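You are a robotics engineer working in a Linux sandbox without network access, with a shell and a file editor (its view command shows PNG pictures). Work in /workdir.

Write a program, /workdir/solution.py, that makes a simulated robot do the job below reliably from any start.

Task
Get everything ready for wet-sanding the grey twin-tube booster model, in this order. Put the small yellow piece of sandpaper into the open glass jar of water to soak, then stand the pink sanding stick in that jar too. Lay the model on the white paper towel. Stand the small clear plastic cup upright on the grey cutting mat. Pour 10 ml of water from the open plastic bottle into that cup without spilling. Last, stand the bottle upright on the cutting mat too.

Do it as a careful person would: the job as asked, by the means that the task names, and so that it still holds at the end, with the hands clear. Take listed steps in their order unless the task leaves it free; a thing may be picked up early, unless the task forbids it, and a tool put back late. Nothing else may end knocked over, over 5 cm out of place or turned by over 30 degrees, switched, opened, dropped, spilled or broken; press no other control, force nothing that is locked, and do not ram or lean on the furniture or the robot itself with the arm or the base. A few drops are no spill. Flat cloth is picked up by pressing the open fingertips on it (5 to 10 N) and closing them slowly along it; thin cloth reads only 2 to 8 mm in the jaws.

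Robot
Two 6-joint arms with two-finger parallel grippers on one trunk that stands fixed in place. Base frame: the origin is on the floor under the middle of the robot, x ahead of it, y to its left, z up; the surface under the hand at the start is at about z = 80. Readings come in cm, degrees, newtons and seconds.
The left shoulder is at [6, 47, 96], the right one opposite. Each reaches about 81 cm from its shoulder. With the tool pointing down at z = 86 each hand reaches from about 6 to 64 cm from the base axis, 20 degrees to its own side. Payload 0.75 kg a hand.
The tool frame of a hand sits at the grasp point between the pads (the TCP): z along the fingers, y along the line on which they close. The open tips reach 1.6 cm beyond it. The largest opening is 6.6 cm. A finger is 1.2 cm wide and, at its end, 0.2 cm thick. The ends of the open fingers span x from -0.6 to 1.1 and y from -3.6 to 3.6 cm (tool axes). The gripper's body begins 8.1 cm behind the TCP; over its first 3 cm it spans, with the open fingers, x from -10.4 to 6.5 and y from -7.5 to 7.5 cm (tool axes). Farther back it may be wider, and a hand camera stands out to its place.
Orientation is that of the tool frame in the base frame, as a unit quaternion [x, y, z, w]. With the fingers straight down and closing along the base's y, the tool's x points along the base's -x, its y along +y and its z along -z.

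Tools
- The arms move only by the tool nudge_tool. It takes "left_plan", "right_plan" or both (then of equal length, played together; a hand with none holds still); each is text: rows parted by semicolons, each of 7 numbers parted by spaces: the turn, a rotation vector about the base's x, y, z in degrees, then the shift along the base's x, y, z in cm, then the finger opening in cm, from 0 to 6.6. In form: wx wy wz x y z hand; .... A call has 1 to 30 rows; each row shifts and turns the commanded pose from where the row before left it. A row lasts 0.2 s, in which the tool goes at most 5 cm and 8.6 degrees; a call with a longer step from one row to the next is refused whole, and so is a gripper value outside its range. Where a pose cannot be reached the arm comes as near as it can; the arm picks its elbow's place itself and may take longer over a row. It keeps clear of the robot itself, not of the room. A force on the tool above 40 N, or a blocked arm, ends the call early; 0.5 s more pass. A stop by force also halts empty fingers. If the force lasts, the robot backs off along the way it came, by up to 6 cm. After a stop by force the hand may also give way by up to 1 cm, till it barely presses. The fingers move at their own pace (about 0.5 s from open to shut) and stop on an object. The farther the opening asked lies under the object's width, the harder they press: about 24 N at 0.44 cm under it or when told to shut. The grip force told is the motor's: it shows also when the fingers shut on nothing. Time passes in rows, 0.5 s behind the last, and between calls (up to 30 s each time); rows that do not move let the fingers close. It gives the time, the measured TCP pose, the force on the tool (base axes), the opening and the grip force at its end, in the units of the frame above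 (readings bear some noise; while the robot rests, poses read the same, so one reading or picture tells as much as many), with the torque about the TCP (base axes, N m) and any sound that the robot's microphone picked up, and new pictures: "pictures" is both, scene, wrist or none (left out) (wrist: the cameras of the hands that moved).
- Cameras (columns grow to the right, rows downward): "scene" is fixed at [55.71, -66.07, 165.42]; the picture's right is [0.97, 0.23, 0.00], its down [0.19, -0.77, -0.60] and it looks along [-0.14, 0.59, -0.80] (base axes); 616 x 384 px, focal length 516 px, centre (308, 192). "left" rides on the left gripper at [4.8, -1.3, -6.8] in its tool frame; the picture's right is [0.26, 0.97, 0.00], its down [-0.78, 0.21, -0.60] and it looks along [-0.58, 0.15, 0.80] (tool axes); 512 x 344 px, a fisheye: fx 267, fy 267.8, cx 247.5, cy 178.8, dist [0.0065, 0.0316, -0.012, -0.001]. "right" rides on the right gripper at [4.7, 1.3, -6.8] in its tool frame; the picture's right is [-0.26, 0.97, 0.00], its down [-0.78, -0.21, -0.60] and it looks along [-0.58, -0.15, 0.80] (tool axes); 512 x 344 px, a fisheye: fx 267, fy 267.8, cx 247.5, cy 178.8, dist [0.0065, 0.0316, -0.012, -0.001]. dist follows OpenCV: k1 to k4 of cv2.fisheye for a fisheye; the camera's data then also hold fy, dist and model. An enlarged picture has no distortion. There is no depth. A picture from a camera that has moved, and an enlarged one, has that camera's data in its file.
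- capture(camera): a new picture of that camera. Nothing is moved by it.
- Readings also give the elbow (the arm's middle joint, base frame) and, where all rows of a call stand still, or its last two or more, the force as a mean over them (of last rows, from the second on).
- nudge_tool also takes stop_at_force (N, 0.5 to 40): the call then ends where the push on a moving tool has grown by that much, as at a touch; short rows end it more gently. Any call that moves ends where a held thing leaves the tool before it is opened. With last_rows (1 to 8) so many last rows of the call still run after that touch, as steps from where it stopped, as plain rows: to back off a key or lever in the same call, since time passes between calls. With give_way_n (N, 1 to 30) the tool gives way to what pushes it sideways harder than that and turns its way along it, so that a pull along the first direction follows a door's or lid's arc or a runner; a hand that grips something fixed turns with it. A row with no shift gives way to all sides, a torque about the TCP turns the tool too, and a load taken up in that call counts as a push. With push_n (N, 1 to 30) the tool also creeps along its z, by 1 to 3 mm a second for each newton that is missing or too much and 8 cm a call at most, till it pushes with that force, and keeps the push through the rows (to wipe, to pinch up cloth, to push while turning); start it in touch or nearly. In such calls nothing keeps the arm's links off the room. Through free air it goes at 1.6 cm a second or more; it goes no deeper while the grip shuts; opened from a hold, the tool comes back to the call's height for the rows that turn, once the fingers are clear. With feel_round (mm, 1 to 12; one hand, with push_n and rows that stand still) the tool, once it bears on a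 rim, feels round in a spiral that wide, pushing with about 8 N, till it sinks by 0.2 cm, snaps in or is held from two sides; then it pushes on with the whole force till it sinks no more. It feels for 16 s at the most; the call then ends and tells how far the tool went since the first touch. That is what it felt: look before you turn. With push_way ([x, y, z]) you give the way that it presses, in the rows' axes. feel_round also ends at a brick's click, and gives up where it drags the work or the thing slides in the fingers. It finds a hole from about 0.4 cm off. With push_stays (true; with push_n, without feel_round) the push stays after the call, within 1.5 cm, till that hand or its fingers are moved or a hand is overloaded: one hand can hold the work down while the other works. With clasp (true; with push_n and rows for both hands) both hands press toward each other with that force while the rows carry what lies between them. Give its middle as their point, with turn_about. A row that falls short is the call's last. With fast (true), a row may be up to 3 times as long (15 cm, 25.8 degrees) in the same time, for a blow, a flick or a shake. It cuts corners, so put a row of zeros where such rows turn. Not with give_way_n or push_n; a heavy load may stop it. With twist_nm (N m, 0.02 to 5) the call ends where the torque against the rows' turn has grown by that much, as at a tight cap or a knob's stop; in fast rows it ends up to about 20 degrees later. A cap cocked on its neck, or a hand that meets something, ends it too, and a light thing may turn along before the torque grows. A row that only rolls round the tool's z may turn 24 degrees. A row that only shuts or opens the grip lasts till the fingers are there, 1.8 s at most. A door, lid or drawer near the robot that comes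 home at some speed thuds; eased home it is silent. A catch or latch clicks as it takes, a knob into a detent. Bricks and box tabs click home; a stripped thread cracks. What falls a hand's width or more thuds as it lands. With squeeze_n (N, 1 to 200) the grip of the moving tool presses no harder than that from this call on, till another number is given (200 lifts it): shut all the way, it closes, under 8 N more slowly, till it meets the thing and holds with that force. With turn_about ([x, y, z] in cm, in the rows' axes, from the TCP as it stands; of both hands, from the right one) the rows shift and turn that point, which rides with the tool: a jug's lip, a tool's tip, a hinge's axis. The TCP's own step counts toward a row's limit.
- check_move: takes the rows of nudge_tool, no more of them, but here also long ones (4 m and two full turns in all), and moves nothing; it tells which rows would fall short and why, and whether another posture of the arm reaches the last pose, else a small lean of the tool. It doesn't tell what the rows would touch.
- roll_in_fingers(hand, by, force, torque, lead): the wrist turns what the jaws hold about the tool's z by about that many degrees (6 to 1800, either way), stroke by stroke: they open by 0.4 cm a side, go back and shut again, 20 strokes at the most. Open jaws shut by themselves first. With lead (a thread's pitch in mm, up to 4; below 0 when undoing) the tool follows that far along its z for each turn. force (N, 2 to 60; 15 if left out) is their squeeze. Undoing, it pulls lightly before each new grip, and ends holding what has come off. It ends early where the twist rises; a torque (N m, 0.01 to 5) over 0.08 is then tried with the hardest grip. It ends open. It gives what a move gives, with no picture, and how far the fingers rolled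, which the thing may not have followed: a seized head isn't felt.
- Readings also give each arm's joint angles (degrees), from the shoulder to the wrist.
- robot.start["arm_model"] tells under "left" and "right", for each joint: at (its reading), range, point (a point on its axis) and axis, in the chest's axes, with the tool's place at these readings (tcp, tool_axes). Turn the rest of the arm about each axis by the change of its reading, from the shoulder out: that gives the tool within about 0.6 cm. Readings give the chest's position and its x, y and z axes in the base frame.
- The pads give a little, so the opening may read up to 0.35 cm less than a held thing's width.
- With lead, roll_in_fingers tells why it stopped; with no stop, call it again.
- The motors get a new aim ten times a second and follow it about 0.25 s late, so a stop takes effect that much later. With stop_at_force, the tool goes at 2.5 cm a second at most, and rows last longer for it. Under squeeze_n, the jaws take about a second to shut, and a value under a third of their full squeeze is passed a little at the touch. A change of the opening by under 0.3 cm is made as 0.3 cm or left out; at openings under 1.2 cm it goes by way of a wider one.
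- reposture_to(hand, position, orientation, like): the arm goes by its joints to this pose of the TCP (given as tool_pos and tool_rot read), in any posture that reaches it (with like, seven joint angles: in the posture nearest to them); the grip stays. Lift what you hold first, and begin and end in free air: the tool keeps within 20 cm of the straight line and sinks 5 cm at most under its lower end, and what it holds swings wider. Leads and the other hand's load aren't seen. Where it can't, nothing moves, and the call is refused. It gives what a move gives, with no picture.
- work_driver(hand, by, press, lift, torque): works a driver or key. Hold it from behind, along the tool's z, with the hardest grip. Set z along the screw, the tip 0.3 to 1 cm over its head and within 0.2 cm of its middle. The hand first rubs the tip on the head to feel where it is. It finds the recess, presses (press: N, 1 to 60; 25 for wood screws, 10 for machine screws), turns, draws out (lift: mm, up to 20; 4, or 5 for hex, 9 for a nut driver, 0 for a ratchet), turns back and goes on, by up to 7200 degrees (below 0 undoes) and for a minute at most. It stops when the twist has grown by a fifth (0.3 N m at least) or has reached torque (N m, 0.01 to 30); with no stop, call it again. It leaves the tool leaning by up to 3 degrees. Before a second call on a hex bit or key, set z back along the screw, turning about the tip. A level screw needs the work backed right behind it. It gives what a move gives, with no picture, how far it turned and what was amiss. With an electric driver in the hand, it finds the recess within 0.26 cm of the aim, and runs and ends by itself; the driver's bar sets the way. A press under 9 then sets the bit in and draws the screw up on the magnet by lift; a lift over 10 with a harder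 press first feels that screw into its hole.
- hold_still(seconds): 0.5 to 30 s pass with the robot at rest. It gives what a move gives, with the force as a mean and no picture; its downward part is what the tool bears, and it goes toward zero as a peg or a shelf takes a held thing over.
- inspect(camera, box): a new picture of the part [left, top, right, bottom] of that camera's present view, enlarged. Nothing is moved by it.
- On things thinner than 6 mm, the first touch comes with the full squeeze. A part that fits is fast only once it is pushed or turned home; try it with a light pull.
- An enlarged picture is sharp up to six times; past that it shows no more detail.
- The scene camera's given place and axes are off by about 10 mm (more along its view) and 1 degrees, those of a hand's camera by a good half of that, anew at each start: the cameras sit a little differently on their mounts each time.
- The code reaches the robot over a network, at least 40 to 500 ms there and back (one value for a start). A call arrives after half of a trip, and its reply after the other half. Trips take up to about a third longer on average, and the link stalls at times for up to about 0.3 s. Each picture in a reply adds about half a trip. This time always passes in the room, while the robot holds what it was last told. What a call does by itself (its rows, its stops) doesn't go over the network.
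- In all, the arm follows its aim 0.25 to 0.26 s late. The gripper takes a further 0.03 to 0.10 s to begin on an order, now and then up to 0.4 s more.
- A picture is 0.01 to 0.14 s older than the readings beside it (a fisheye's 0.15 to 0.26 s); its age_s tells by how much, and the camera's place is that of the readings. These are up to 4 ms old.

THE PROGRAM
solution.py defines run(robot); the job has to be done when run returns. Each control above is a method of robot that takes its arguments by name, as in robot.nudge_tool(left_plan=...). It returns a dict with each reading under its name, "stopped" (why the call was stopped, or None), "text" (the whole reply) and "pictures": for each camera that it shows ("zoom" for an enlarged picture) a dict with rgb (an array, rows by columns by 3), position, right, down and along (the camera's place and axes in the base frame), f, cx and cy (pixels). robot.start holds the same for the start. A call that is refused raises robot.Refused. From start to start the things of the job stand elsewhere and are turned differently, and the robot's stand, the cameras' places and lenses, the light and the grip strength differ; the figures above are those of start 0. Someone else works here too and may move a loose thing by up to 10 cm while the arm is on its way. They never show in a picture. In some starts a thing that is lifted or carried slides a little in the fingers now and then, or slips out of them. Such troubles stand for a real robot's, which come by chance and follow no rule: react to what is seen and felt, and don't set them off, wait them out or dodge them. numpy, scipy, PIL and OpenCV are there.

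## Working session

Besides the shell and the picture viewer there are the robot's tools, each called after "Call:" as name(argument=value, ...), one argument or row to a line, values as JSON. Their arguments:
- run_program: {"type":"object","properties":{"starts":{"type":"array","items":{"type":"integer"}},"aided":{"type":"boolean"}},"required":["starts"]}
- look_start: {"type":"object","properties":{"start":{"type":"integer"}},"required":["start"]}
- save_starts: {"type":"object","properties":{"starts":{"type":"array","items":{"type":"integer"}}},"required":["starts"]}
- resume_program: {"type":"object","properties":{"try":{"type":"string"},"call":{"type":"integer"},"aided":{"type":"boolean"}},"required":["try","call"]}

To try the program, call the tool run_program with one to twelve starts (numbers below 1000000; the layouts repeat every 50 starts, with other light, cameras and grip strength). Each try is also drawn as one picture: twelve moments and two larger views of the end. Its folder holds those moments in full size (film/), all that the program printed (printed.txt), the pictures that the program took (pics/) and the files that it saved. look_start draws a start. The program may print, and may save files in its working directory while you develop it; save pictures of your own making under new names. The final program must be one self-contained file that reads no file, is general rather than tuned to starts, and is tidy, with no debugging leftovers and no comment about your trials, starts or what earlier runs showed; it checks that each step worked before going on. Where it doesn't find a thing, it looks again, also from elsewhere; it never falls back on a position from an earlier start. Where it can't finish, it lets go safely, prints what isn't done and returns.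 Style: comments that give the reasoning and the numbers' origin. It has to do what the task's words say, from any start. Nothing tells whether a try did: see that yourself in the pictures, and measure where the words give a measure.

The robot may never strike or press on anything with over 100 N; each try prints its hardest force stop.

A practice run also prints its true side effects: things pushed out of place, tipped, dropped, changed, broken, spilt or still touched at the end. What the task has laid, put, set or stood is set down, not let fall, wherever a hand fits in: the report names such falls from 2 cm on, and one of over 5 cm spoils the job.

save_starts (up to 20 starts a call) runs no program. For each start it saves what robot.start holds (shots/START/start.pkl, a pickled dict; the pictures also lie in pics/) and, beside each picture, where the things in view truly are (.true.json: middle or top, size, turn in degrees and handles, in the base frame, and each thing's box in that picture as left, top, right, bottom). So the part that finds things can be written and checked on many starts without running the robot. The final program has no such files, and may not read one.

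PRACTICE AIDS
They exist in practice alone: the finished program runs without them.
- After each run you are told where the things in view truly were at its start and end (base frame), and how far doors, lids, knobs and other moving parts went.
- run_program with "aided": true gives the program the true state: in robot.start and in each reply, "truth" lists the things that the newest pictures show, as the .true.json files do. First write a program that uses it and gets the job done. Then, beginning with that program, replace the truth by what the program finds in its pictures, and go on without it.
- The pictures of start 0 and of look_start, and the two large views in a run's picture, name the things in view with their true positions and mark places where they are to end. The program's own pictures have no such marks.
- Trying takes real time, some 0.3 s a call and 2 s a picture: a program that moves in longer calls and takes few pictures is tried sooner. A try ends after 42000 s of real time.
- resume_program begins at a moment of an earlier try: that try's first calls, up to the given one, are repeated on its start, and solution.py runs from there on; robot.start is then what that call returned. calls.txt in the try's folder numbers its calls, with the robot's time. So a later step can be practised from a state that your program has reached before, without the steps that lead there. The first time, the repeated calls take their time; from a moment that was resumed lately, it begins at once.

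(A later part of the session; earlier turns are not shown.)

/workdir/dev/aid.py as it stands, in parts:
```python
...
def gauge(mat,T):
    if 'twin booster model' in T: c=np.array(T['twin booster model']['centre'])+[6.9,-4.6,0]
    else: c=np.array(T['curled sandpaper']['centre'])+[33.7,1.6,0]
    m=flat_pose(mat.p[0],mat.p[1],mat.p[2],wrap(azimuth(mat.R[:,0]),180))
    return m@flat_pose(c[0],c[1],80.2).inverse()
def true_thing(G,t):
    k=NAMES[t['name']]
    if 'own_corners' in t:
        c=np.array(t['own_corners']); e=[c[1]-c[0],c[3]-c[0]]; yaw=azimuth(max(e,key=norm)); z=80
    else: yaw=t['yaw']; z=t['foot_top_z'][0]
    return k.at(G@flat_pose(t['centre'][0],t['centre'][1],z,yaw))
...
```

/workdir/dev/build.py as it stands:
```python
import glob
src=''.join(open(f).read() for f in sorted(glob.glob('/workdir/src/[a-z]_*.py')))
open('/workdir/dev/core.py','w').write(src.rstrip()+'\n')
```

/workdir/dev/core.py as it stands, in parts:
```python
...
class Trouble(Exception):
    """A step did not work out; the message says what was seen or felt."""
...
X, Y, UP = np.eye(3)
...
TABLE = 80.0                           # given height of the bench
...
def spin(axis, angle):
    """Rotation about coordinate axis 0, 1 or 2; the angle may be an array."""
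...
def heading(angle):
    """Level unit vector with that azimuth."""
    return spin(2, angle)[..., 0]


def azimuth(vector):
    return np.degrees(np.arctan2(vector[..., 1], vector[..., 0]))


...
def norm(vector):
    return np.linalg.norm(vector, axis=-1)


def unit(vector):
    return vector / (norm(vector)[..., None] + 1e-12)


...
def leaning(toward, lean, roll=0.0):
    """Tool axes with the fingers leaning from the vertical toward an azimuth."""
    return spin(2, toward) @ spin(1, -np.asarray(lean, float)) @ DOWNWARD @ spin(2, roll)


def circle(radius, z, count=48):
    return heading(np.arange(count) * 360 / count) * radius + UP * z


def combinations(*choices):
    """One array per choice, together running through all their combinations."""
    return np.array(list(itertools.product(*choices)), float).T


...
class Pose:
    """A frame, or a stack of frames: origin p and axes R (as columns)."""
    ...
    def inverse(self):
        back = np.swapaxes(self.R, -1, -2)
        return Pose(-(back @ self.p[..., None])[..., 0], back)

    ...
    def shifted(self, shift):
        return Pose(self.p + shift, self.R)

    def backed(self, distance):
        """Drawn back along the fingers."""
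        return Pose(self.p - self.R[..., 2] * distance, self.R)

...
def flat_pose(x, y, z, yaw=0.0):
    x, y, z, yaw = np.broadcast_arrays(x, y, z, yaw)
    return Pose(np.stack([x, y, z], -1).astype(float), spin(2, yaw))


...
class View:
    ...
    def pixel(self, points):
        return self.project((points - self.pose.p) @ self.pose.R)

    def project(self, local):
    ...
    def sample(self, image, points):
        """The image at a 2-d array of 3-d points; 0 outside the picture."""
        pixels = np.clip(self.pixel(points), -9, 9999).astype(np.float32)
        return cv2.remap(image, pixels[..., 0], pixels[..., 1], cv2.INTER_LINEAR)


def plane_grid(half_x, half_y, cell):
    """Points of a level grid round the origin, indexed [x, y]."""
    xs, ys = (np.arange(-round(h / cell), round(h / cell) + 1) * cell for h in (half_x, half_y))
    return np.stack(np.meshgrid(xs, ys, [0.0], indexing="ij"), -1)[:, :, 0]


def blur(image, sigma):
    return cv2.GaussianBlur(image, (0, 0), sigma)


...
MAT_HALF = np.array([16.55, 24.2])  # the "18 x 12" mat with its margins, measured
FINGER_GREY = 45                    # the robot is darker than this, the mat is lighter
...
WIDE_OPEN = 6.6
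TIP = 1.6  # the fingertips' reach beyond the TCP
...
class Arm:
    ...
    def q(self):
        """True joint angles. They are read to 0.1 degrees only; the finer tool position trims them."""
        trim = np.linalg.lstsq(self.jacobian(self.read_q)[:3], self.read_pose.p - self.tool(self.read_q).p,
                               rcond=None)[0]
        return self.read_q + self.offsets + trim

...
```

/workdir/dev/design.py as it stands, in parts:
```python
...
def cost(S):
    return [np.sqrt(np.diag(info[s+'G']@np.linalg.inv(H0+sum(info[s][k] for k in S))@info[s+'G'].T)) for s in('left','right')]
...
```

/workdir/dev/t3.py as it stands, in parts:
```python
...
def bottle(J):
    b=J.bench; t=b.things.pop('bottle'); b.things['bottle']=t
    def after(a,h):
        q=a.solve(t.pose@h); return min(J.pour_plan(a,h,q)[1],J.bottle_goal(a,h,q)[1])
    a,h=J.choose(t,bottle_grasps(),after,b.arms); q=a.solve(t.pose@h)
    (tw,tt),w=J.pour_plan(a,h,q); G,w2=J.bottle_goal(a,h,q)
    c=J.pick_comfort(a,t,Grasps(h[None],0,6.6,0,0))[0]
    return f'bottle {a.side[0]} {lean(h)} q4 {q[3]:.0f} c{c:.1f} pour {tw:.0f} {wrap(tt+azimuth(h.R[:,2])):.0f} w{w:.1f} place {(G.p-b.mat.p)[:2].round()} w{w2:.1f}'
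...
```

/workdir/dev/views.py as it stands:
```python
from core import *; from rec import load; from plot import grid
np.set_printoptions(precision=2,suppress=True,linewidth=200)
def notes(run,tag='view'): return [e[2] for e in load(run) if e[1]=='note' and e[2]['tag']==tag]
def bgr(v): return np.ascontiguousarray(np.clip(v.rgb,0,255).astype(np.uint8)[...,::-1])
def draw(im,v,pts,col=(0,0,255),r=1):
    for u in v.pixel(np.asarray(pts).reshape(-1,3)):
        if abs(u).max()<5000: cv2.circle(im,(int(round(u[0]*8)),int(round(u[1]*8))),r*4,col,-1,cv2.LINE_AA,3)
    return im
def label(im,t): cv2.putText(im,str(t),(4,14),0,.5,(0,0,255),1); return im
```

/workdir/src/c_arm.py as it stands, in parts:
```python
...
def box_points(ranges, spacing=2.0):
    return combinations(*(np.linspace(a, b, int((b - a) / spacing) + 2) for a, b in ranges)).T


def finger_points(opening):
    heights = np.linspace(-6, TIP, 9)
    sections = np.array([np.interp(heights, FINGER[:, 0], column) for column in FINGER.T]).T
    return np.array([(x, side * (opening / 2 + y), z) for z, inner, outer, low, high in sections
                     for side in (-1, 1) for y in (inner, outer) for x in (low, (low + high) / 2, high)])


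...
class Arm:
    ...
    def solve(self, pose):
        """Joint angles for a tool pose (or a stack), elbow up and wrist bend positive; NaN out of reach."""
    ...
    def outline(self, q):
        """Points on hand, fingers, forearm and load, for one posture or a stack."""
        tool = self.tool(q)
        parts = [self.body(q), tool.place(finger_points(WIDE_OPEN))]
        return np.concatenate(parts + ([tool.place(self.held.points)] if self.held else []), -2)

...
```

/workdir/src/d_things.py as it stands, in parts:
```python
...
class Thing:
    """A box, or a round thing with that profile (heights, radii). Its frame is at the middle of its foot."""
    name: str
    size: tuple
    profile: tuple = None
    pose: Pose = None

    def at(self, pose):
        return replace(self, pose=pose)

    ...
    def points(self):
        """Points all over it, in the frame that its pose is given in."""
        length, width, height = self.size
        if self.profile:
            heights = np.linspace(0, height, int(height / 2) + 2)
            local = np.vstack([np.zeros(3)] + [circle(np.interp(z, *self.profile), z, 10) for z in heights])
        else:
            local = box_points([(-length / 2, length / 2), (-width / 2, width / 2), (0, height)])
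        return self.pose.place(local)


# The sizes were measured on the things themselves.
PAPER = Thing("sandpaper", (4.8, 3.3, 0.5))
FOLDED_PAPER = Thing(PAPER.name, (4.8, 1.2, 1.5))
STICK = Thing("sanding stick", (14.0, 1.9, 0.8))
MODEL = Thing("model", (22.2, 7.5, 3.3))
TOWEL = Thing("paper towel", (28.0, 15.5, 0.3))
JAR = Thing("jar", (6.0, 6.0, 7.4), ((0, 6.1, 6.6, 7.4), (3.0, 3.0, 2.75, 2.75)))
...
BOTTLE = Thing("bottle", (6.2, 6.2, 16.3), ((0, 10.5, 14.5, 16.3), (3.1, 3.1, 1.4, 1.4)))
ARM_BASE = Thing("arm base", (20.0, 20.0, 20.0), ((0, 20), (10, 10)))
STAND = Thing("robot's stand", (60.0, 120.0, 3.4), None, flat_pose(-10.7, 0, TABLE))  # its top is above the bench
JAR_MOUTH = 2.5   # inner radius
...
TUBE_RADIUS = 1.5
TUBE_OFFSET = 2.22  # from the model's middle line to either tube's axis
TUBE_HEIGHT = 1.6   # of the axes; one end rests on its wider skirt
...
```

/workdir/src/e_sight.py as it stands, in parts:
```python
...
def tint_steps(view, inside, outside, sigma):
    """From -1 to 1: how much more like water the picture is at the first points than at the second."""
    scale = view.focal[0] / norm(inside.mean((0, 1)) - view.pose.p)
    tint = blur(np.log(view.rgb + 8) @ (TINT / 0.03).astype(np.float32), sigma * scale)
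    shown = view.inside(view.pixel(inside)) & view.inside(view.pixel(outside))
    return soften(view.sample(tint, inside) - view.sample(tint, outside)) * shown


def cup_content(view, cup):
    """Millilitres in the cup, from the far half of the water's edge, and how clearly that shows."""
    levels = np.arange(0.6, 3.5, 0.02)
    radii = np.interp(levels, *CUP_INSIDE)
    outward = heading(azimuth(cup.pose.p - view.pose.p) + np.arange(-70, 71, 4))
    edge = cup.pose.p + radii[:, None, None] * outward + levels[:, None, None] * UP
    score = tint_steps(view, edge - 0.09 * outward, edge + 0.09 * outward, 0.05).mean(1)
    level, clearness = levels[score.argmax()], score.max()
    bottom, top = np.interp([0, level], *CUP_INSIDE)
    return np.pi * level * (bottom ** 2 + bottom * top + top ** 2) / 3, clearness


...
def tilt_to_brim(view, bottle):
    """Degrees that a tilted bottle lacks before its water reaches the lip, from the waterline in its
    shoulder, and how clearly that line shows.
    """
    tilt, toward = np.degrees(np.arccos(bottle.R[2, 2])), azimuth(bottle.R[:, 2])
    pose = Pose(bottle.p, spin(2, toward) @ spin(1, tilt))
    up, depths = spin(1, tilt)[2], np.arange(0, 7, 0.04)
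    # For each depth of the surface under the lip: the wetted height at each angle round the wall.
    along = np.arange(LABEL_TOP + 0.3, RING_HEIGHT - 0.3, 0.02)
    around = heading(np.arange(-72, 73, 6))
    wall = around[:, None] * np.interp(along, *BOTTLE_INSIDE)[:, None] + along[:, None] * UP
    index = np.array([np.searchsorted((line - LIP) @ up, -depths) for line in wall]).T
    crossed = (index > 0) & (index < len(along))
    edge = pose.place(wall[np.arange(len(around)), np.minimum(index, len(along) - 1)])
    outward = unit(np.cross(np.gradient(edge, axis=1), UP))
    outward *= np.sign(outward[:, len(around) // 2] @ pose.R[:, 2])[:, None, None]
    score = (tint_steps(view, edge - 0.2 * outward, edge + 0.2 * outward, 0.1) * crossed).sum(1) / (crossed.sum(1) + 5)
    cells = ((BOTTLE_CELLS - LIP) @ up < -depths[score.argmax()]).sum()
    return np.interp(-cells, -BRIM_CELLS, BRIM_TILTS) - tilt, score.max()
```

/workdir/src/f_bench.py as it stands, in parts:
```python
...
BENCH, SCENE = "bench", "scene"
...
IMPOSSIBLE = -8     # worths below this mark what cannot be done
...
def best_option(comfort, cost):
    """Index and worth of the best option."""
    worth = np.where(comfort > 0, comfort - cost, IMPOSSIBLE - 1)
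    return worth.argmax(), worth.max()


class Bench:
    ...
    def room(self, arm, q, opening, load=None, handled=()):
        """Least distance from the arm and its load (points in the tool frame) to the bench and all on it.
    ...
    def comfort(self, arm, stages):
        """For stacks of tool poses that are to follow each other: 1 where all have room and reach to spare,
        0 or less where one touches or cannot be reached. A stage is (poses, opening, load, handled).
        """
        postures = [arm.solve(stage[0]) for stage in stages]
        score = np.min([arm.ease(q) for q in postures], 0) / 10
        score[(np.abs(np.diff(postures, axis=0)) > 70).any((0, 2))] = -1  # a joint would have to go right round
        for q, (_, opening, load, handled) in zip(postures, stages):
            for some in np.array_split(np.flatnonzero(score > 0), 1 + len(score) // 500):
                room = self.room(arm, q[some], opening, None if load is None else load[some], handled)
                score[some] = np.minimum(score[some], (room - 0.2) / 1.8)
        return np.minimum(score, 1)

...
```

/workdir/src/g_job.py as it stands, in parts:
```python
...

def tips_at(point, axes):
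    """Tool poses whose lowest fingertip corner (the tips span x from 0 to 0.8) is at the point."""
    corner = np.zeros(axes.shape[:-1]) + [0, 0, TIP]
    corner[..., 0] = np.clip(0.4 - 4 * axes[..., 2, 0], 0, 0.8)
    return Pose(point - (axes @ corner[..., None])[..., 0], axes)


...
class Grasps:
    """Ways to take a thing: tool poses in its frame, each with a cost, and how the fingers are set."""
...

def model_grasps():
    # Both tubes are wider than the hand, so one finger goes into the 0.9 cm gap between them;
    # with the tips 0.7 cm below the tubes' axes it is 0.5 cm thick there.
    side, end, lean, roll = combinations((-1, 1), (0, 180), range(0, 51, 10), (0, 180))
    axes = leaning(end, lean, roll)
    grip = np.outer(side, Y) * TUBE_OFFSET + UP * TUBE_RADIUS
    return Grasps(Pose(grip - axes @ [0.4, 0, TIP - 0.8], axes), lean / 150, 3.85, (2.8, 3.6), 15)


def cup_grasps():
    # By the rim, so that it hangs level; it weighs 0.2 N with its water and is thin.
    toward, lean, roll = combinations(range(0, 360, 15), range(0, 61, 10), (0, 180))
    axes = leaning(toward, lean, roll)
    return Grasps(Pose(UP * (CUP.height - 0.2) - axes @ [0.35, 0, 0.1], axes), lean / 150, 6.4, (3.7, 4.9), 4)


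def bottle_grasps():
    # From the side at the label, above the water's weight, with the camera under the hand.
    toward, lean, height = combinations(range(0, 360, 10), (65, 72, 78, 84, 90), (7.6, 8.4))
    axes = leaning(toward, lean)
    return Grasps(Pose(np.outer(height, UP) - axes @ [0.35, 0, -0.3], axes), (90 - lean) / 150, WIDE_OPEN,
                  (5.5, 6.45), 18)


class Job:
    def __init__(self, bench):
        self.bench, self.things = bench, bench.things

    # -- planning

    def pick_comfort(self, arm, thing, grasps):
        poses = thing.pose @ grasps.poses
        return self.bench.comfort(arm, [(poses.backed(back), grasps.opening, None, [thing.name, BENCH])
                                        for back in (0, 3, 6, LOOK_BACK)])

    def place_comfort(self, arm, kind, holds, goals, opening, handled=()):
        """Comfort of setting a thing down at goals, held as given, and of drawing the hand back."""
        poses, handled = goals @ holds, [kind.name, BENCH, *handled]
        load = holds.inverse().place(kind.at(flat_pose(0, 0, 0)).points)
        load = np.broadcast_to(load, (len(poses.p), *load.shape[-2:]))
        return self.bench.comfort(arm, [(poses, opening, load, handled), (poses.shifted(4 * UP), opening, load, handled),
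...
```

```bash
cd /workdir && mkdir -p dev/old && mv src/d_things.py src/e_sight.py dev/old/ && cp src/g_job.py dev/old/ && cat > src/d_sight.py <<'E'
# ---------------------------------------------------------------- outlines in pictures

# Mixes of log red, green and blue. Their change across an edge depends neither on the light's colour nor
# on its strength.
LIGHT = np.array([1, 1, 1]) / 3
TINT = np.array([-1, 0.5, 0.5])  # water is blue-green, most of all at its edge
YELLOW = np.array([1, 0, -1])
PINK = np.array([1, -2, 1])


def channel(view, colour, sigma):
    return blur(np.log(view.rgb + 8) @ colour.astype(np.float32), max(sigma, 0.6))


def soften(change):
    return change / np.sqrt(1 + change * change)


@dataclass
class Edge:
    """Points on an outline, their outward normals, and the colour change that counts as clear there.

    A "step" has more of the colour inside than outside, a "line" of some width more than on both sides,
    and "any" is a step of either sign. With a thickness, the face toward the camera is meant.
    """
    points: np.ndarray
    normals: np.ndarray
    colour: np.ndarray
    style: str = "step"
    weight: float = 1.0
    width: float = 0.0
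    thickness: float = 0.0

    def agreement(self, view, poses, gap):
        """From -1 to 1 for each pose: how well the picture shows this edge, sampled that far (cm) to either side."""
        local = view.pose.inverse() @ poses
        sight = local[len(poses.p) // 2].inverse().p - self.points
        points = self.points + np.outer(np.sign(sight[:, 2]), UP) * self.thickness / 2
        across, along = self.normals, np.cross(self.normals, UP)
        if self.style == "line":  # a thin ring looks as wide from the side as from above
            across = unit(np.cross(along, sight))
        across, along = (gap + self.width / 2) * across, 2 * gap * along
        stencil = {"step": (-across, across), "line": (-across, across, 0 * across),
                   "any": (-across, across, along - across, along + across)}[self.style]
        image = channel(view, self.colour, 0.6 * gap * view.focal[0] / np.median(norm(local.place(points[:1]))))
        answers = []
        for some in np.array_split(np.arange(len(poses.p)), 1 + len(poses.p) // 4000):
            pixels = np.clip(view.project(local[some].place(np.vstack(points + np.array(stencil)))), -9, 9999)
            values = np.split(cv2.remap(image, pixels.astype(np.float32), None, cv2.INTER_LINEAR, borderValue=np.nan),
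                              len(stencil), 1)
            if self.style == "step":
                answer = soften(values[0] - values[1])
            elif self.style == "line":
                answer = (soften(values[2] - values[0]) + soften(values[2] - values[1])) / 2
            else:  # a true edge changes across and not along; texture does both
                inner, outer, next_inner, next_outer = values
                answer = soften(np.abs(inner - outer + next_inner - next_outer) / 2
                                - np.abs(inner + outer - next_inner - next_outer) / 2)
            answers.append(np.nan_to_num(answer).mean(1))
        return np.concatenate(answers)


def ring_edge(radius, z, *args, **options):
    return Edge(circle(radius, z, 32), circle(1.0, 0.0, 32), *args, **options)


def side_edges(x, y, z, count, *args, **options):
    """The two edges at y and -y, each reaching from -x to x."""
    along, side = combinations(np.linspace(-x, x, count), (-1, 1))
    return Edge(np.c_[along, side * y, np.full(len(side), z)], np.outer(side, Y), *args, **options)


def end_edges(*args, **options):
    edge = side_edges(*args, **options)
    return replace(edge, points=edge.points[:, [1, 0, 2]], normals=edge.normals[:, [1, 0, 2]])


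def box_outline(length, width, z, colour, **options):
    return [side_edges(0.45 * length, width / 2, z, 10, colour, **options),
            end_edges(0.3 * width, length / 2, z, 4, colour, weight=0.6, **options)]


def water_outline(radius, z):
    return [ring_edge(radius, z, TINT / 0.03), ring_edge(radius, z, -LIGHT / 0.08, weight=0.6)]


def outline_scores(views, outline, poses, gap):
    """How well each view (rows) shows the outline at each pose (columns): about 0 by chance, 1 at best."""
    scores, middles = np.zeros((len(views), len(poses.p))), poses.place(outline[0].points.mean(0)[None])[:, 0]
    for row, view in zip(scores, views):
        shown = view.inside(view.pixel(middles), -40)
        if shown.any():
            row[shown] = sum(edge.weight * edge.agreement(view, poses[shown], gap) for edge in outline)
    return scores / sum(edge.weight for edge in outline)


def evidence(scores):
    """The views' scores taken together, so that one clear view counts for more than several vague ones."""
    return np.sqrt((np.maximum(scores, 0) ** 2).sum(0))


def fit_outline(views, outline, place, tried, steps, gaps, peaks=1):
    """The numbers for which place(*numbers) fits the outline best, and each view's score there.

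    From the best few of the tried numbers it climbs on ever finer grids. The steps are the changes of each
    number that move the outline by about a centimetre.
    """
    tried, steps, found = np.atleast_2d(np.array(tried, float)), np.array(steps, float), []
    pattern = combinations(*[(-2, -1, 0, 1, 2) if step else (0,) for step in steps]).T
    worth = evidence(outline_scores(views, outline, place(*tried.T), gaps[0]))
    for _ in range(peaks):
        best = tried[worth.argmax()]
        worth[(np.abs(tried - best) <= 2 * steps).all(1)] = -1
        for gap in gaps:
            for _ in range(3):
                near = best + pattern * steps * 0.6 * gap
                scores = outline_scores(views, outline, place(*near.T), gap)
                k = (evidence(scores) - 1e-4 * norm(pattern)).argmax()
                best = near[k]
                if np.abs(pattern[k]).max() < 2:
                    break
        found.append((best, scores[:, k]))
    return max(found, key=lambda item: evidence(item[1]))


E
cat > src/e_things.py <<'E'
# ---------------------------------------------------------------- the things

@dataclass
class Thing:
    """A box, or a round thing with that profile (heights, radii). Its frame is at the middle of its foot."""
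    name: str
    size: tuple
    profile: tuple = None
    outline: list = None
    sure: float = 0.45  # the evidence for its outline from which on it counts as seen
    pose: Pose = None

    def at(self, pose):
        return replace(self, pose=pose)

    @property
    def height(self):
        return self.size[2]

    @property
    def middle(self):
        return self.pose.p + self.pose.R[:, 2] * self.height / 2

    @property
    def turning(self):
        """The turn that moves its outline by about a centimetre; 0 if it is round."""
        return 0 if self.profile else np.degrees(2.4 / self.size[0])

    def distance(self, points):
        half = np.array(self.size) / 2
        local = np.abs((points - self.middle) @ self.pose.R)
        beyond = (np.stack([norm(local[..., :2]), local[..., 2]], -1) - half[1:]) if self.profile else local - half
        return norm(np.maximum(beyond, 0)) + np.minimum(beyond.max(-1), 0)

    @property
    def points(self):
        """Points all over it, in the frame that its pose is given in."""
        length, width, height = self.size
        if self.profile:
            heights = np.linspace(0, height, int(height / 2) + 2)
            local = np.vstack([np.zeros(3)] + [circle(np.interp(z, *self.profile), z, 10) for z in heights])
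        else:
            local = box_points([(-length / 2, length / 2), (-width / 2, width / 2), (0, height)])
        return self.pose.place(local)

    def strayed(self, other):
        """How far its farthest point lies from where the other sighting has it."""
        return norm(self.points - other.points).max()


# All sizes were measured on the things themselves. The colour changes that count as clear are about a third
# of those that they show against the bench.
JAR_MOUTH = 2.5     # inner radius
JAR_FLOOR = 0.45    # thickness
JAR_WATER = 3.9
TUBE_RADIUS = 1.5
TUBE_OFFSET = 2.22  # from the model's middle line to either tube's axis
TUBE_HEIGHT = 1.6   # of the axes; one end rests on its wider skirt
RING = np.array([0, 0, 15.2])  # middle of the blue ring that the cap left on the bottle's neck
RING_DIAMETER = 3.34
LIP = np.array([1.3, 0, 16.3])  # where water leaves a bottle that is tilted toward its x
LABEL_TOP = 9.8
CUP_INSIDE = ((0, 3.8), (1.44, 2.15))  # heights and inner radii
BOTTLE_INSIDE = ((0, 10.5, 14.5, 16.3), (3.0, 3.0, 1.27, 1.27))

PAPER = Thing("sandpaper", (4.8, 3.3, 0.5), None, box_outline(4.8, 3.3, 0.15, YELLOW / 0.35), 0.55)
FOLDED_PAPER = Thing(PAPER.name, (4.8, 1.2, 1.5), None, box_outline(4.8, 1.9, 0.4, YELLOW / 0.35), 0.4)
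STICK = Thing("sanding stick", (14.0, 1.9, 0.8), None, box_outline(14.0, 1.9, 0.4, PINK / 0.1, thickness=0.8), 0.5)
TOWEL = Thing("paper towel", (28.0, 15.5, 0.3), None, box_outline(28.0, 15.5, 0.1, LIGHT / 0.025), 0.45)
# Seen somewhat from the side, as it always is, a tube looks a little wider than it is. The gap is in shadow.
MODEL = Thing("model", (22.2, 7.5, 3.3), None, [
    side_edges(9.5, TUBE_OFFSET + 1.04 * TUBE_RADIUS, TUBE_HEIGHT, 10, LIGHT / 0.12, "any"),
    side_edges(9.5, TUBE_OFFSET - 1.04 * TUBE_RADIUS, TUBE_HEIGHT, 10, -LIGHT / 0.25, weight=1.5),
    end_edges(TUBE_OFFSET, 11.3, TUBE_HEIGHT, 2, LIGHT / 0.2, "any", 0.3)], 0.48)
JAR = Thing("jar", (6.0, 6.0, 7.4), ((0, 6.1, 6.6, 7.4), (3.0, 3.0, 2.75, 2.75)),
            water_outline(2.8, JAR_WATER) + [ring_edge(2.62, 7.35, TINT / 0.015, "line", 0.6, 0.3)], 0.5)
# The cup has some water in it already, and its wall shows as a dark line inside the rim.
CUP = Thing("cup", (4.6, 4.6, 3.8), ((0, 3.8), (1.6, 2.3)),
            water_outline(1.68, 1.3) + [ring_edge(2.1, 3.77, -LIGHT / 0.12, "line", 1.2, 0.15)], 0.45)
BOTTLE = Thing("bottle", (6.2, 6.2, 16.3), ((0, 10.5, 14.5, 16.3), (3.1, 3.1, 1.4, 1.4)),
               [ring_edge(1.5, RING[2], -YELLOW / 0.25, "line", width=0.4)], 0.5)
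ARM_BASE = Thing("arm base", (20.0, 20.0, 20.0), ((0, 20), (10, 10)))
STAND = Thing("robot's stand", (60.0, 120.0, 3.4), pose=flat_pose(-10.7, 0, TABLE))  # it is higher than the bench


def search(views, kind, area, floor, others=()):
    """The thing where these views show it best in an area (x and y ranges), and each view's score there.

    floor(x, y) is the height that it stands at. It cannot stand inside one of the others.
    """
    gap = 0.7 if kind.size[0] > 20 else 0.5
    yaws = np.arange(0, 180, 2 * gap * kind.turning) if kind.turning else [0]
    tried = combinations(*(np.arange(low, high, 2 * gap if kind.turning else gap) for low, high in area), yaws).T
    for other in others:
        tried = tried[other.distance(np.c_[tried[:, :2], np.full(len(tried), other.middle[2])]) > 0]

    def place(x, y, yaw):
        return flat_pose(x, y, floor(x, y), yaw)

    best, scores = fit_outline(views, kind.outline, place, tried, (1, 1, kind.turning), (gap, 0.25, 0.12), 3)
    return kind.at(place(*best)), scores


def paper_in_water(view, jar):
    """The points in the jar's water at which the picture shows sandpaper, and the share of all its yellow
    that lies there.
    """
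    yellow, light = channel(view, YELLOW, 1.5), channel(view, LIGHT, 1.5)
    mask = (yellow > np.median(yellow) + 0.4) & (light < np.median(light) + 0.1) & (light > np.log(FINGER_GREY))
    water = np.zeros(mask.shape, np.uint8)
    column = view.pixel(jar.pose.place(np.vstack([circle(3.0, 0), circle(3.0, JAR_WATER + 0.5)])))
    cv2.fillConvexPoly(water, cv2.convexHull(column.round().astype(np.int32)), 1)
    grid = jar.pose.p + 1.5 * UP + plane_grid(2.8, 2.8, 0.2)
    spots = grid[(view.sample(mask.astype(np.float32), grid) > 0.5) & (jar.distance(grid) < -0.2)]
    return spots, (mask & (water > 0)).sum() / max(mask.sum(), 1)


def ring_centre(view, guess):
    """Where the bottle's blue ring is, or None. However it is turned, its longest extent tells its distance."""
    blue = channel(view, -YELLOW, 0.8)
    count, labels, stats, middles = cv2.connectedComponentsWithStats((blue > np.median(blue) + 0.6).astype(np.uint8))
    scale = view.focal[0] / norm(guess - view.pose.p)
    near = [k for k in range(1, count) if norm(middles[k] - view.pixel(guess)) < 4 * scale]
    if not near:
        return None
    pixels = np.argwhere(labels == max(near, key=lambda k: stats[k, cv2.CC_STAT_AREA]))[:, ::-1]
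    rays = unit(np.c_[(pixels - view.centre) / view.focal, np.ones(len(pixels))])
    axes = np.linalg.eigh(np.cov(rays.T))[1]
    low, high = (rays @ axes).min(0), (rays @ axes).max(0)
    centre = view.pose.p + view.pose.R @ unit(axes @ (low + high)) * RING_DIAMETER / (high[2] - low[2])
    return centre if view.inside(pixels, 2).all() and norm(centre - guess) < 4 else None


# ---------------------------------------------------------------- water levels

def tint_steps(view, inside, outside, sigma):
    """From -1 to 1: how much more like water the picture is at the first points than at the second."""
    tint = channel(view, TINT / 0.03, sigma * view.focal[0] / norm(inside.mean((0, 1)) - view.pose.p))
    shown = view.inside(view.pixel(inside)) & view.inside(view.pixel(outside))
    return soften(view.sample(tint, inside) - view.sample(tint, outside)) * shown


def cup_content(view, cup):
    """Millilitres in the cup, from the far half of the water's edge, and how clearly that shows."""
    levels = np.arange(0.6, 3.5, 0.02)
    outward = heading(azimuth(cup.pose.p - view.pose.p) + np.arange(-70, 71, 4))
    edge = cup.pose.p + np.interp(levels, *CUP_INSIDE)[:, None, None] * outward + levels[:, None, None] * UP
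    score = tint_steps(view, edge - 0.09 * outward, edge + 0.09 * outward, 0.05).mean(1)
    level = levels[score.argmax()]
    bottom, top = np.interp([0, level], *CUP_INSIDE)
    return np.pi * level * (bottom ** 2 + bottom * top + top ** 2) / 3, score.max()


def bottle_interior():
    cells = combinations(*[np.arange(-2.9, 3, 0.2)] * 2, np.arange(0.3, BOTTLE.height, 0.2)).T
    return cells[norm(cells[:, :2]) < np.interp(cells[:, 2], *BOTTLE_INSIDE)] - LIP


BOTTLE_CELLS = bottle_interior()
BRIM_TILTS = np.arange(30, 101)
BRIM_CELLS = np.array([(BOTTLE_CELLS @ spin(1, tilt)[2] < 0).sum() for tilt in BRIM_TILTS])


def tilt_to_brim(view, bottle):
    """Degrees that a tilted bottle lacks before its water reaches the lip, from the waterline in its
    shoulder, and how clearly that line shows.
    """
    tilt, toward = np.degrees(np.arccos(bottle.R[2, 2])), azimuth(bottle.R[:, 2])
    pose, up = Pose(bottle.p, spin(2, toward) @ spin(1, tilt)), spin(1, tilt)[2]
    # For each depth of the surface under the lip: where it meets the wall, at each angle round the bottle.
    depths, around = np.arange(0.1, 7, 0.04), heading(np.arange(-72, 73, 6))
    along = np.arange(LABEL_TOP + 0.3, RING[2] - 0.8, 0.02)
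    wall = around[:, None] * np.interp(along, *BOTTLE_INSIDE)[:, None] + along[:, None] * UP
    index = np.array([np.searchsorted((line - LIP) @ up, -depths) for line in wall]).T
    crossed = (index > 0) & (index < len(along))
    edge = pose.place(wall[np.arange(len(around)), np.minimum(index, len(along) - 1)])
    outward = unit(np.cross(np.gradient(edge, axis=1), UP))
    outward *= np.sign(outward[:, len(around) // 2] @ pose.R[:, 2])[:, None, None]
    score = (tint_steps(view, edge - 0.2 * outward, edge + 0.2 * outward, 0.1) * crossed).sum(1) / (crossed.sum(1) + 5)
    cells = (BOTTLE_CELLS @ up < -depths[score.argmax()]).sum()
    return np.interp(-cells, -BRIM_CELLS, BRIM_TILTS) - tilt, score.max()


E
python3 - <<'E'
s=open('/workdir/src/g_job.py').read()
open('/workdir/src/g_plan.py','w').write('''# ---------------------------------------------------------------- planning

LOOK_BACK = 10.0  # from this far before a grasp the hand camera sees the thing clear of the fingers
LIP_ABOVE = 1.4   # over the cup's rim in pouring; the bottle's ring hangs 0.4 cm lower


'''+s[s.index('def tips_at'):s.index('def model_grasps')]+'''def model_grasps():
    # Both tubes are wider than the hand, so one finger goes into the 1.4 cm gap between them;
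    # with the tips 0.8 cm below the tubes' axes it is 0.6 cm thick there.
    side, end, lean, roll = combinations((-1, 1), (0, 180), range(0, 51, 10), (0, 180))
    axes = leaning(end, lean, roll)
    grip = np.outer(side, Y) * TUBE_OFFSET + UP * TUBE_HEIGHT
    return Grasps(Pose(grip - axes @ [0.4, 0, TIP - 0.8], axes), lean / 150, 3.85, (2.5, 3.4), 15)


def cup_grasps():
    # By the rim, so that it hangs level; it weighs 0.2 N with its water and is thin.
    toward, lean, roll = combinations(range(0, 360, 15), range(0, 61, 10), (0, 180))
    axes = leaning(toward, lean, roll)
    return Grasps(Pose(UP * (CUP.height - 0.3) - axes @ [0.35, 0, 0.1], axes), lean / 150, 6.4, (3.3, 4.9), 4)


def bottle_grasps():
    # From the side, low on the label and so near the water's weight, with the camera under the hand.
    toward, lean, height = combinations(range(0, 360, 10), (65, 72, 78, 84), (7.0, 8.2))
    axes = leaning(toward, lean)
    return Grasps(Pose(np.outer(height, UP) - axes @ [0.35, 0, -0.3], axes), (90 - lean) / 150 + (height - 7) / 12,
                  WIDE_OPEN, (4.9, 6.45), 18)


def same_wrist(q, other):
    """Whether the hand can go from one posture to the other with only a turn about the vertical."""
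    return (np.abs(q - other)[..., [3, 5]] < 150).all(-1)


def pouring(cup, toward, twist, tilt):
    """The bottle's pose when tilted toward an azimuth, its lip as low over the cup as its foot allows."""
    angle, tilted = np.radians(tilt), spin(2, toward) @ spin(1, tilt)
    foot = BOTTLE.height * np.cos(angle) + (BOTTLE.size[0] / 2 - LIP[0]) * np.sin(angle)
    height = np.maximum(foot + np.interp(tilt, (50, 70), (2.5, 1.7)), CUP.height + LIP_ABOVE)
    back = np.interp(tilt, (0, 40), (7.0, 0.7))  # the stream leaves the lip forward
    lip = cup.pose.p + np.multiply.outer(height, UP) - np.asarray(back)[..., None] * heading(toward)
    return Pose(lip - tilted @ LIP, tilted @ spin(2, twist))


class Planner:
    """Chooses grasps and goals. A hold is the tool's pose in the frame of the thing that it holds.

    Each goal comes with its worth: about 1 with room and reach to spare, below IMPOSSIBLE if there is none.
    """

    def __init__(self, bench):
        self.bench, self.things = bench, bench.things
        self.paper_spots = np.zeros((0, 3))  # where the paper lies in the jar, from the jar's foot

    def choose(self, thing, grasps, goal):
        """The arm and hold that are best both for picking up and for goal(arm, hold, posture) afterwards."""
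        poses, options = thing.pose @ grasps.poses, []
        for arm in self.bench.arms:
            comfort = self.bench.comfort(arm, [(poses.backed(back), grasps.opening, None, [thing.name, BENCH])
                                               for back in (0, 3, 6, LOOK_BACK)])
            options += [(comfort[k] - grasps.cost[k], k, arm) for k in np.flatnonzero(comfort > 0)]
        best = (IMPOSSIBLE, None, None)
        for rank, (worth, k, arm) in enumerate(sorted(options, key=lambda option: -option[0])):
            if worth <= best[0] or (rank > 40 and best[1]):
                break
            worth = min(worth, goal(arm, grasps.poses[k], arm.solve(poses[k]))[1] - grasps.cost[k])
            if worth > best[0]:
                best = (worth, arm, grasps.poses[k])
        if best[1] is None:
            raise Trouble(f"no hand can get at the {thing.name}")
        return best[1:]

    def place_comfort(self, arm, kind, hold, goals, opening, wrist, handled=()):
        """Comfort of setting a thing down at goals, brought level from a posture, and of drawing the hand back."""
        poses, handled = goals @ hold, [kind.name, BENCH, *handled]
        load = kind.at(hold.inverse()).points
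        return same_wrist(arm.solve(poses), wrist) * self.bench.comfort(arm, [
            (poses, opening, load, handled), (poses.shifted(4 * UP), opening, load, handled),
            (poses.backed(6), opening, None, handled)])

    def paper_goal(self, arm, hold, _):
        """The paper's pose that takes it deepest into the jar, end first."""
        jar, paper = self.things[JAR.name], FOLDED_PAPER.at(hold.inverse())
        toward, lean = combinations(range(0, 360, 15), range(0, 41, 5))
        # The hand leans the other way from how it took the paper, which steepens that by both leans.
        axes = leaning(toward, lean, 180 if paper.pose.p[0] < 0 else 0)
        hanging = Pose(np.zeros((len(axes), 3)), axes).place(paper.points)
        middle = (hanging.max(1) + hanging.min(1)) / 2 * [1, 1, 0] + hanging.min(1) * UP
        drop = np.full(len(axes), 9.0)
        for height in np.arange(4, 0.2, -0.25):
            poses = Pose(jar.pose.p + (JAR_FLOOR + height) * UP - middle, axes)
            fingers = poses.place(finger_points(1.2)) - jar.pose.p
            clear = np.maximum(JAR_MOUTH - norm(fingers[..., :2]), fingers[..., 2] - JAR.height).min(1) > 0.2
            drop[clear] = height
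        poses = Pose(jar.pose.p + np.outer(JAR_FLOOR + drop, UP) - middle, axes)
        comfort = self.bench.comfort(arm, [(poses.shifted(up * UP), 2.5, None, [JAR.name, PAPER.name])
                                           for up in (0, 4, 9)])
        k, worth = best_option(comfort * (drop < 9), drop / 4 + np.ptp(hanging[..., :2], axis=1).max(1) / 50)
        return poses[k] @ hold.inverse(), worth

    def stick_goal(self, arm, hold, _):
        """The stick's pose leaning in the jar, a little steeper than it comes to rest there (33 degrees)."""
        jar, lower = self.things[JAR.name], -np.sign(hold.p[0])
        toward, lean = combinations(range(0, 360, 10), (-24, 24))
        axes = spin(2, toward) @ spin(1, 90 + lean) @ spin(2, 90 - 90 * lower)
        aside = heading(toward) * np.sign(lean)[:, None]
        foot = jar.pose.p - 1.5 * aside + (JAR_FLOOR + 0.2) * UP
        goals = Pose(foot - axes @ [lower * STICK.size[0] / 2, 0, STICK.height / 2], axes)
        poses = goals @ hold
        comfort = self.bench.comfort(arm, [(stage, 3.6, None, [STICK.name]) for stage in (
            poses, poses.backed(6), poses.shifted(1.5 * aside + 11 * UP))])
        # Its top should stay out of the way of the hands that come for the other things,
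        # and its foot is better off beside the paper than on it.
        top = jar.pose.p + 5.5 * aside
        crowding = sum(np.maximum(1 - norm((top - self.things[kind.name].pose.p)[:, :2]) / 18, 0)
                       for kind in (CUP, BOTTLE, MODEL))
        on_paper = (norm((self.paper_spots + 2 * aside[:, None])[..., :2]) < 1).sum(1) / 80
        k, worth = best_option(comfort, crowding / 2 + on_paper / 2 + (1 + poses.R[:, 2, 2]) / 4)
        return goals[k], worth

    def model_goal(self, arm, hold, wrist):
        end, askew = combinations((0, 180), (-10, 0, 10))
        goals = self.things[TOWEL.name].pose @ flat_pose(0, 0, 0.1, end + askew)
        k, worth = best_option(self.place_comfort(arm, MODEL, hold, goals, 3.9, wrist, [TOWEL.name]),
                               np.abs(askew) / 50)
        return goals[k], worth

    def mat_spots(self):
        """Places for a vessel on the mat, and what each costs: well inside its edges is best."""
        inside = combinations(np.arange(3.3, 16, 1.6), np.arange(4.8, 24, 1.6)).T
        corner = np.sign((self.bench.left.shoulder - self.bench.mat.p) @ self.bench.mat.R)[:2]
        spots = self.bench.mat.place(np.c_[(MAT_HALF - inside) * corner, np.zeros(len(inside))])
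        return spots, 0.25 * (inside < (4, 6)).sum(1)

    def vessel_goal(self, arm, hold, wrist, kind, spots, costs, opening):
        """The best of these spots, and the vessel's turn there."""
        spot, aside = combinations(range(len(spots)), range(-60, 61, 10))
        spots, costs = spots[spot.astype(int)], costs[spot.astype(int)]
        goals = Pose(spots, spin(2, azimuth(spots - arm.shoulder) + aside - azimuth(hold.R[:, 2])))
        k, worth = best_option(self.place_comfort(arm, kind, hold, goals, opening, wrist), costs)
        return goals[k], worth

    def cup_goal(self, arm, hold, wrist):
        # Both arms must reach it, one to pour and one to watch, and the mat's corner by the left arm is where
        # they do. Beyond 66 cm from the shoulder the ways to tilt the bottle quickly run out.
        spots, costs = self.mat_spots()
        far = norm((spots - self.bench.left.shoulder)[:, :2])
        costs = costs + np.maximum(far - max(far.min(), 66), 0) / 4
        near = np.argsort(costs + far / 100)[:10]
        return self.vessel_goal(arm, hold, wrist, CUP, spots[near], costs[near], 6.0)

    def bottle_goal(self, arm, hold, wrist):
        spots, costs = self.mat_spots()
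        beside = np.abs(self.things[CUP.name].distance(spots) - 8.3) < 3.5
        beside &= norm(spots - arm.shoulder) < norm(spots[beside] - arm.shoulder).min() + 5
        return self.vessel_goal(arm, hold, wrist, BOTTLE, spots[beside], costs[beside], WIDE_OPEN)

    def pour_goal(self, arm, hold, wrist):
        """The way to tilt the bottle, and its twist about its own axis."""
        # Tilted mostly sideways the bottle lies on a finger and cannot swing between the pads,
        # and the hand's roll alone can dose the water.
        toward, aside = combinations(range(0, 360, 10), (-90, -75, -60, -45, 45, 60, 75, 90))
        twist, load, stages = aside - azimuth(hold.R[:, 2]), BOTTLE.at(hold.inverse()).points, []
        for tilt in (0, 20, 40, 60, 75, 85, 96):
            poses = pouring(self.things[CUP.name], toward, twist, tilt) @ hold
            stages += [(poses, WIDE_OPEN, None, [BOTTLE.name]), (poses, WIDE_OPEN, load, [BOTTLE.name, CUP.name, BENCH])]
        comfort = self.bench.comfort(arm, stages) * same_wrist(arm.solve(stages[0][0]), wrist)
        k, worth = best_option(comfort, (90 - np.abs(aside)) / 150)
        return (toward[k], twist[k]), worth

    def pour_and_stand(self, arm, hold, wrist):
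        goal, worth = self.bottle_goal(arm, hold, wrist)
        return goal, worth if worth < IMPOSSIBLE else min(worth + 0.3, self.pour_goal(arm, hold, wrist)[1])


''')
p='/workdir/src/f_bench.py'; s=open(p).read()
s=s.replace("self.room(arm, q[some], opening, None if load is None else load[some], handled)","self.room(arm, q[some], opening, load, handled)")
s=s.rstrip()+'\n\n\n'
open(p,'w').write(s)
E
rm src/g_job.py; python3 dev/build.py; cd dev; cat > q3.py <<'E'
from views import *; from aid import *
C=pickle.load(open('/workdir/runs/018_start3/cal.pkl','rb')); h=C['h']
N=[n for r in ('018','019') for n in notes('/workdir/runs/%s_start3'%r) if n.get('kind')=='cup']
for n in N[11:]:
    v=n['view']; B=n['tool']@h.inverse(); g=B.place(RING[None])[0]; c=ring_centre(v,g)
    if c is None: print(n['of'],None); continue
    lack,cl=tilt_to_brim(v,B.shifted(c-g)); tl=np.degrees(np.arccos(B.R[2,2]))
    print('%-6s ring %s lack %.1f onset %.1f (%.2f)'%(n['of'],c-g,lack,lack+tl,cl))
for run in ['008_start2','008_start10','008_start17','008_start34','008_start4','008_start15']:
    run='/workdir/runs/'+run; c=notes(run,'cal')[0]; G=gauge(c['mat'],c['truth']); t=true_thing(G,c['truth']['water bottle'])
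    for n in notes(run):
        if n.get('of')=='water bottle' and n['kind']!='scene':
            g=t.pose.p+RING; r=ring_centre(n['view'],g); print(run[-7:],r is not None and r-g,norm(g-n['view'].pose.p).round(1))
E
python3 q3.py
```

```text
end None
85.8   ring [-0.69  0.8  -0.49] lack 2.7 onset 88.4 (0.69)
85.8+  ring [-0.57  0.86 -0.32] lack 2.9 onset 88.7 (0.69)
86.8   ring [-0.73  0.89 -0.72] lack 2.0 onset 88.9 (0.66)
86.8+  ring [-0.7   0.88 -0.71] lack 2.3 onset 89.2 (0.65)
88.1   ring [-0.67  0.84 -0.61] lack 0.9 onset 89.0 (0.62)
88.1+  ring [-0.58  0.79 -0.52] lack 0.9 onset 89.0 (0.64)
89.0   ring [-0.66  0.91 -0.62] lack 1.1 onset 90.2 (0.44)
89.0+  ring [-0.61  0.88 -0.58] lack 1.1 onset 90.2 (0.48)
89.9   ring [-0.67  0.91 -0.57] lack 0.9 onset 90.7 (0.26)
89.9+  ring [-0.54  0.88 -0.37] lack 0.9 onset 90.7 (0.30)
90.9   ring [-0.61  0.91 -0.48] lack 0.6 onset 91.5 (0.19)
90.9+  ring [-0.56  0.86 -0.39] lack 0.6 onset 91.5 (0.22)
92.0   ring [-0.55  0.85 -0.33] lack 0.6 onset 92.6 (0.14)
92.0+  ring [-0.5   0.83 -0.27] lack 0.6 onset 92.6 (0.25)
93.2   ring [-0.45  0.82 -0.15] lack 6.8 onset 100.0 (0.10)
93.2+  ring [-0.44  0.83 -0.17] lack 6.8 onset 100.0 (0.11)
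end None
_start2 [-0.13  0.21 -0.45] 14.3
start10 [-0.32 -0.21 -0.73] 15.1
start17 [-0.3   0.13 -0.5 ] 14.6
start34 [ 0.01  0.23 -0.35] 14.4
_start4 [-0.24 -0.1  -1.21] 14.1
start15 [-0.21  0.17 -0.21] 14.4
```

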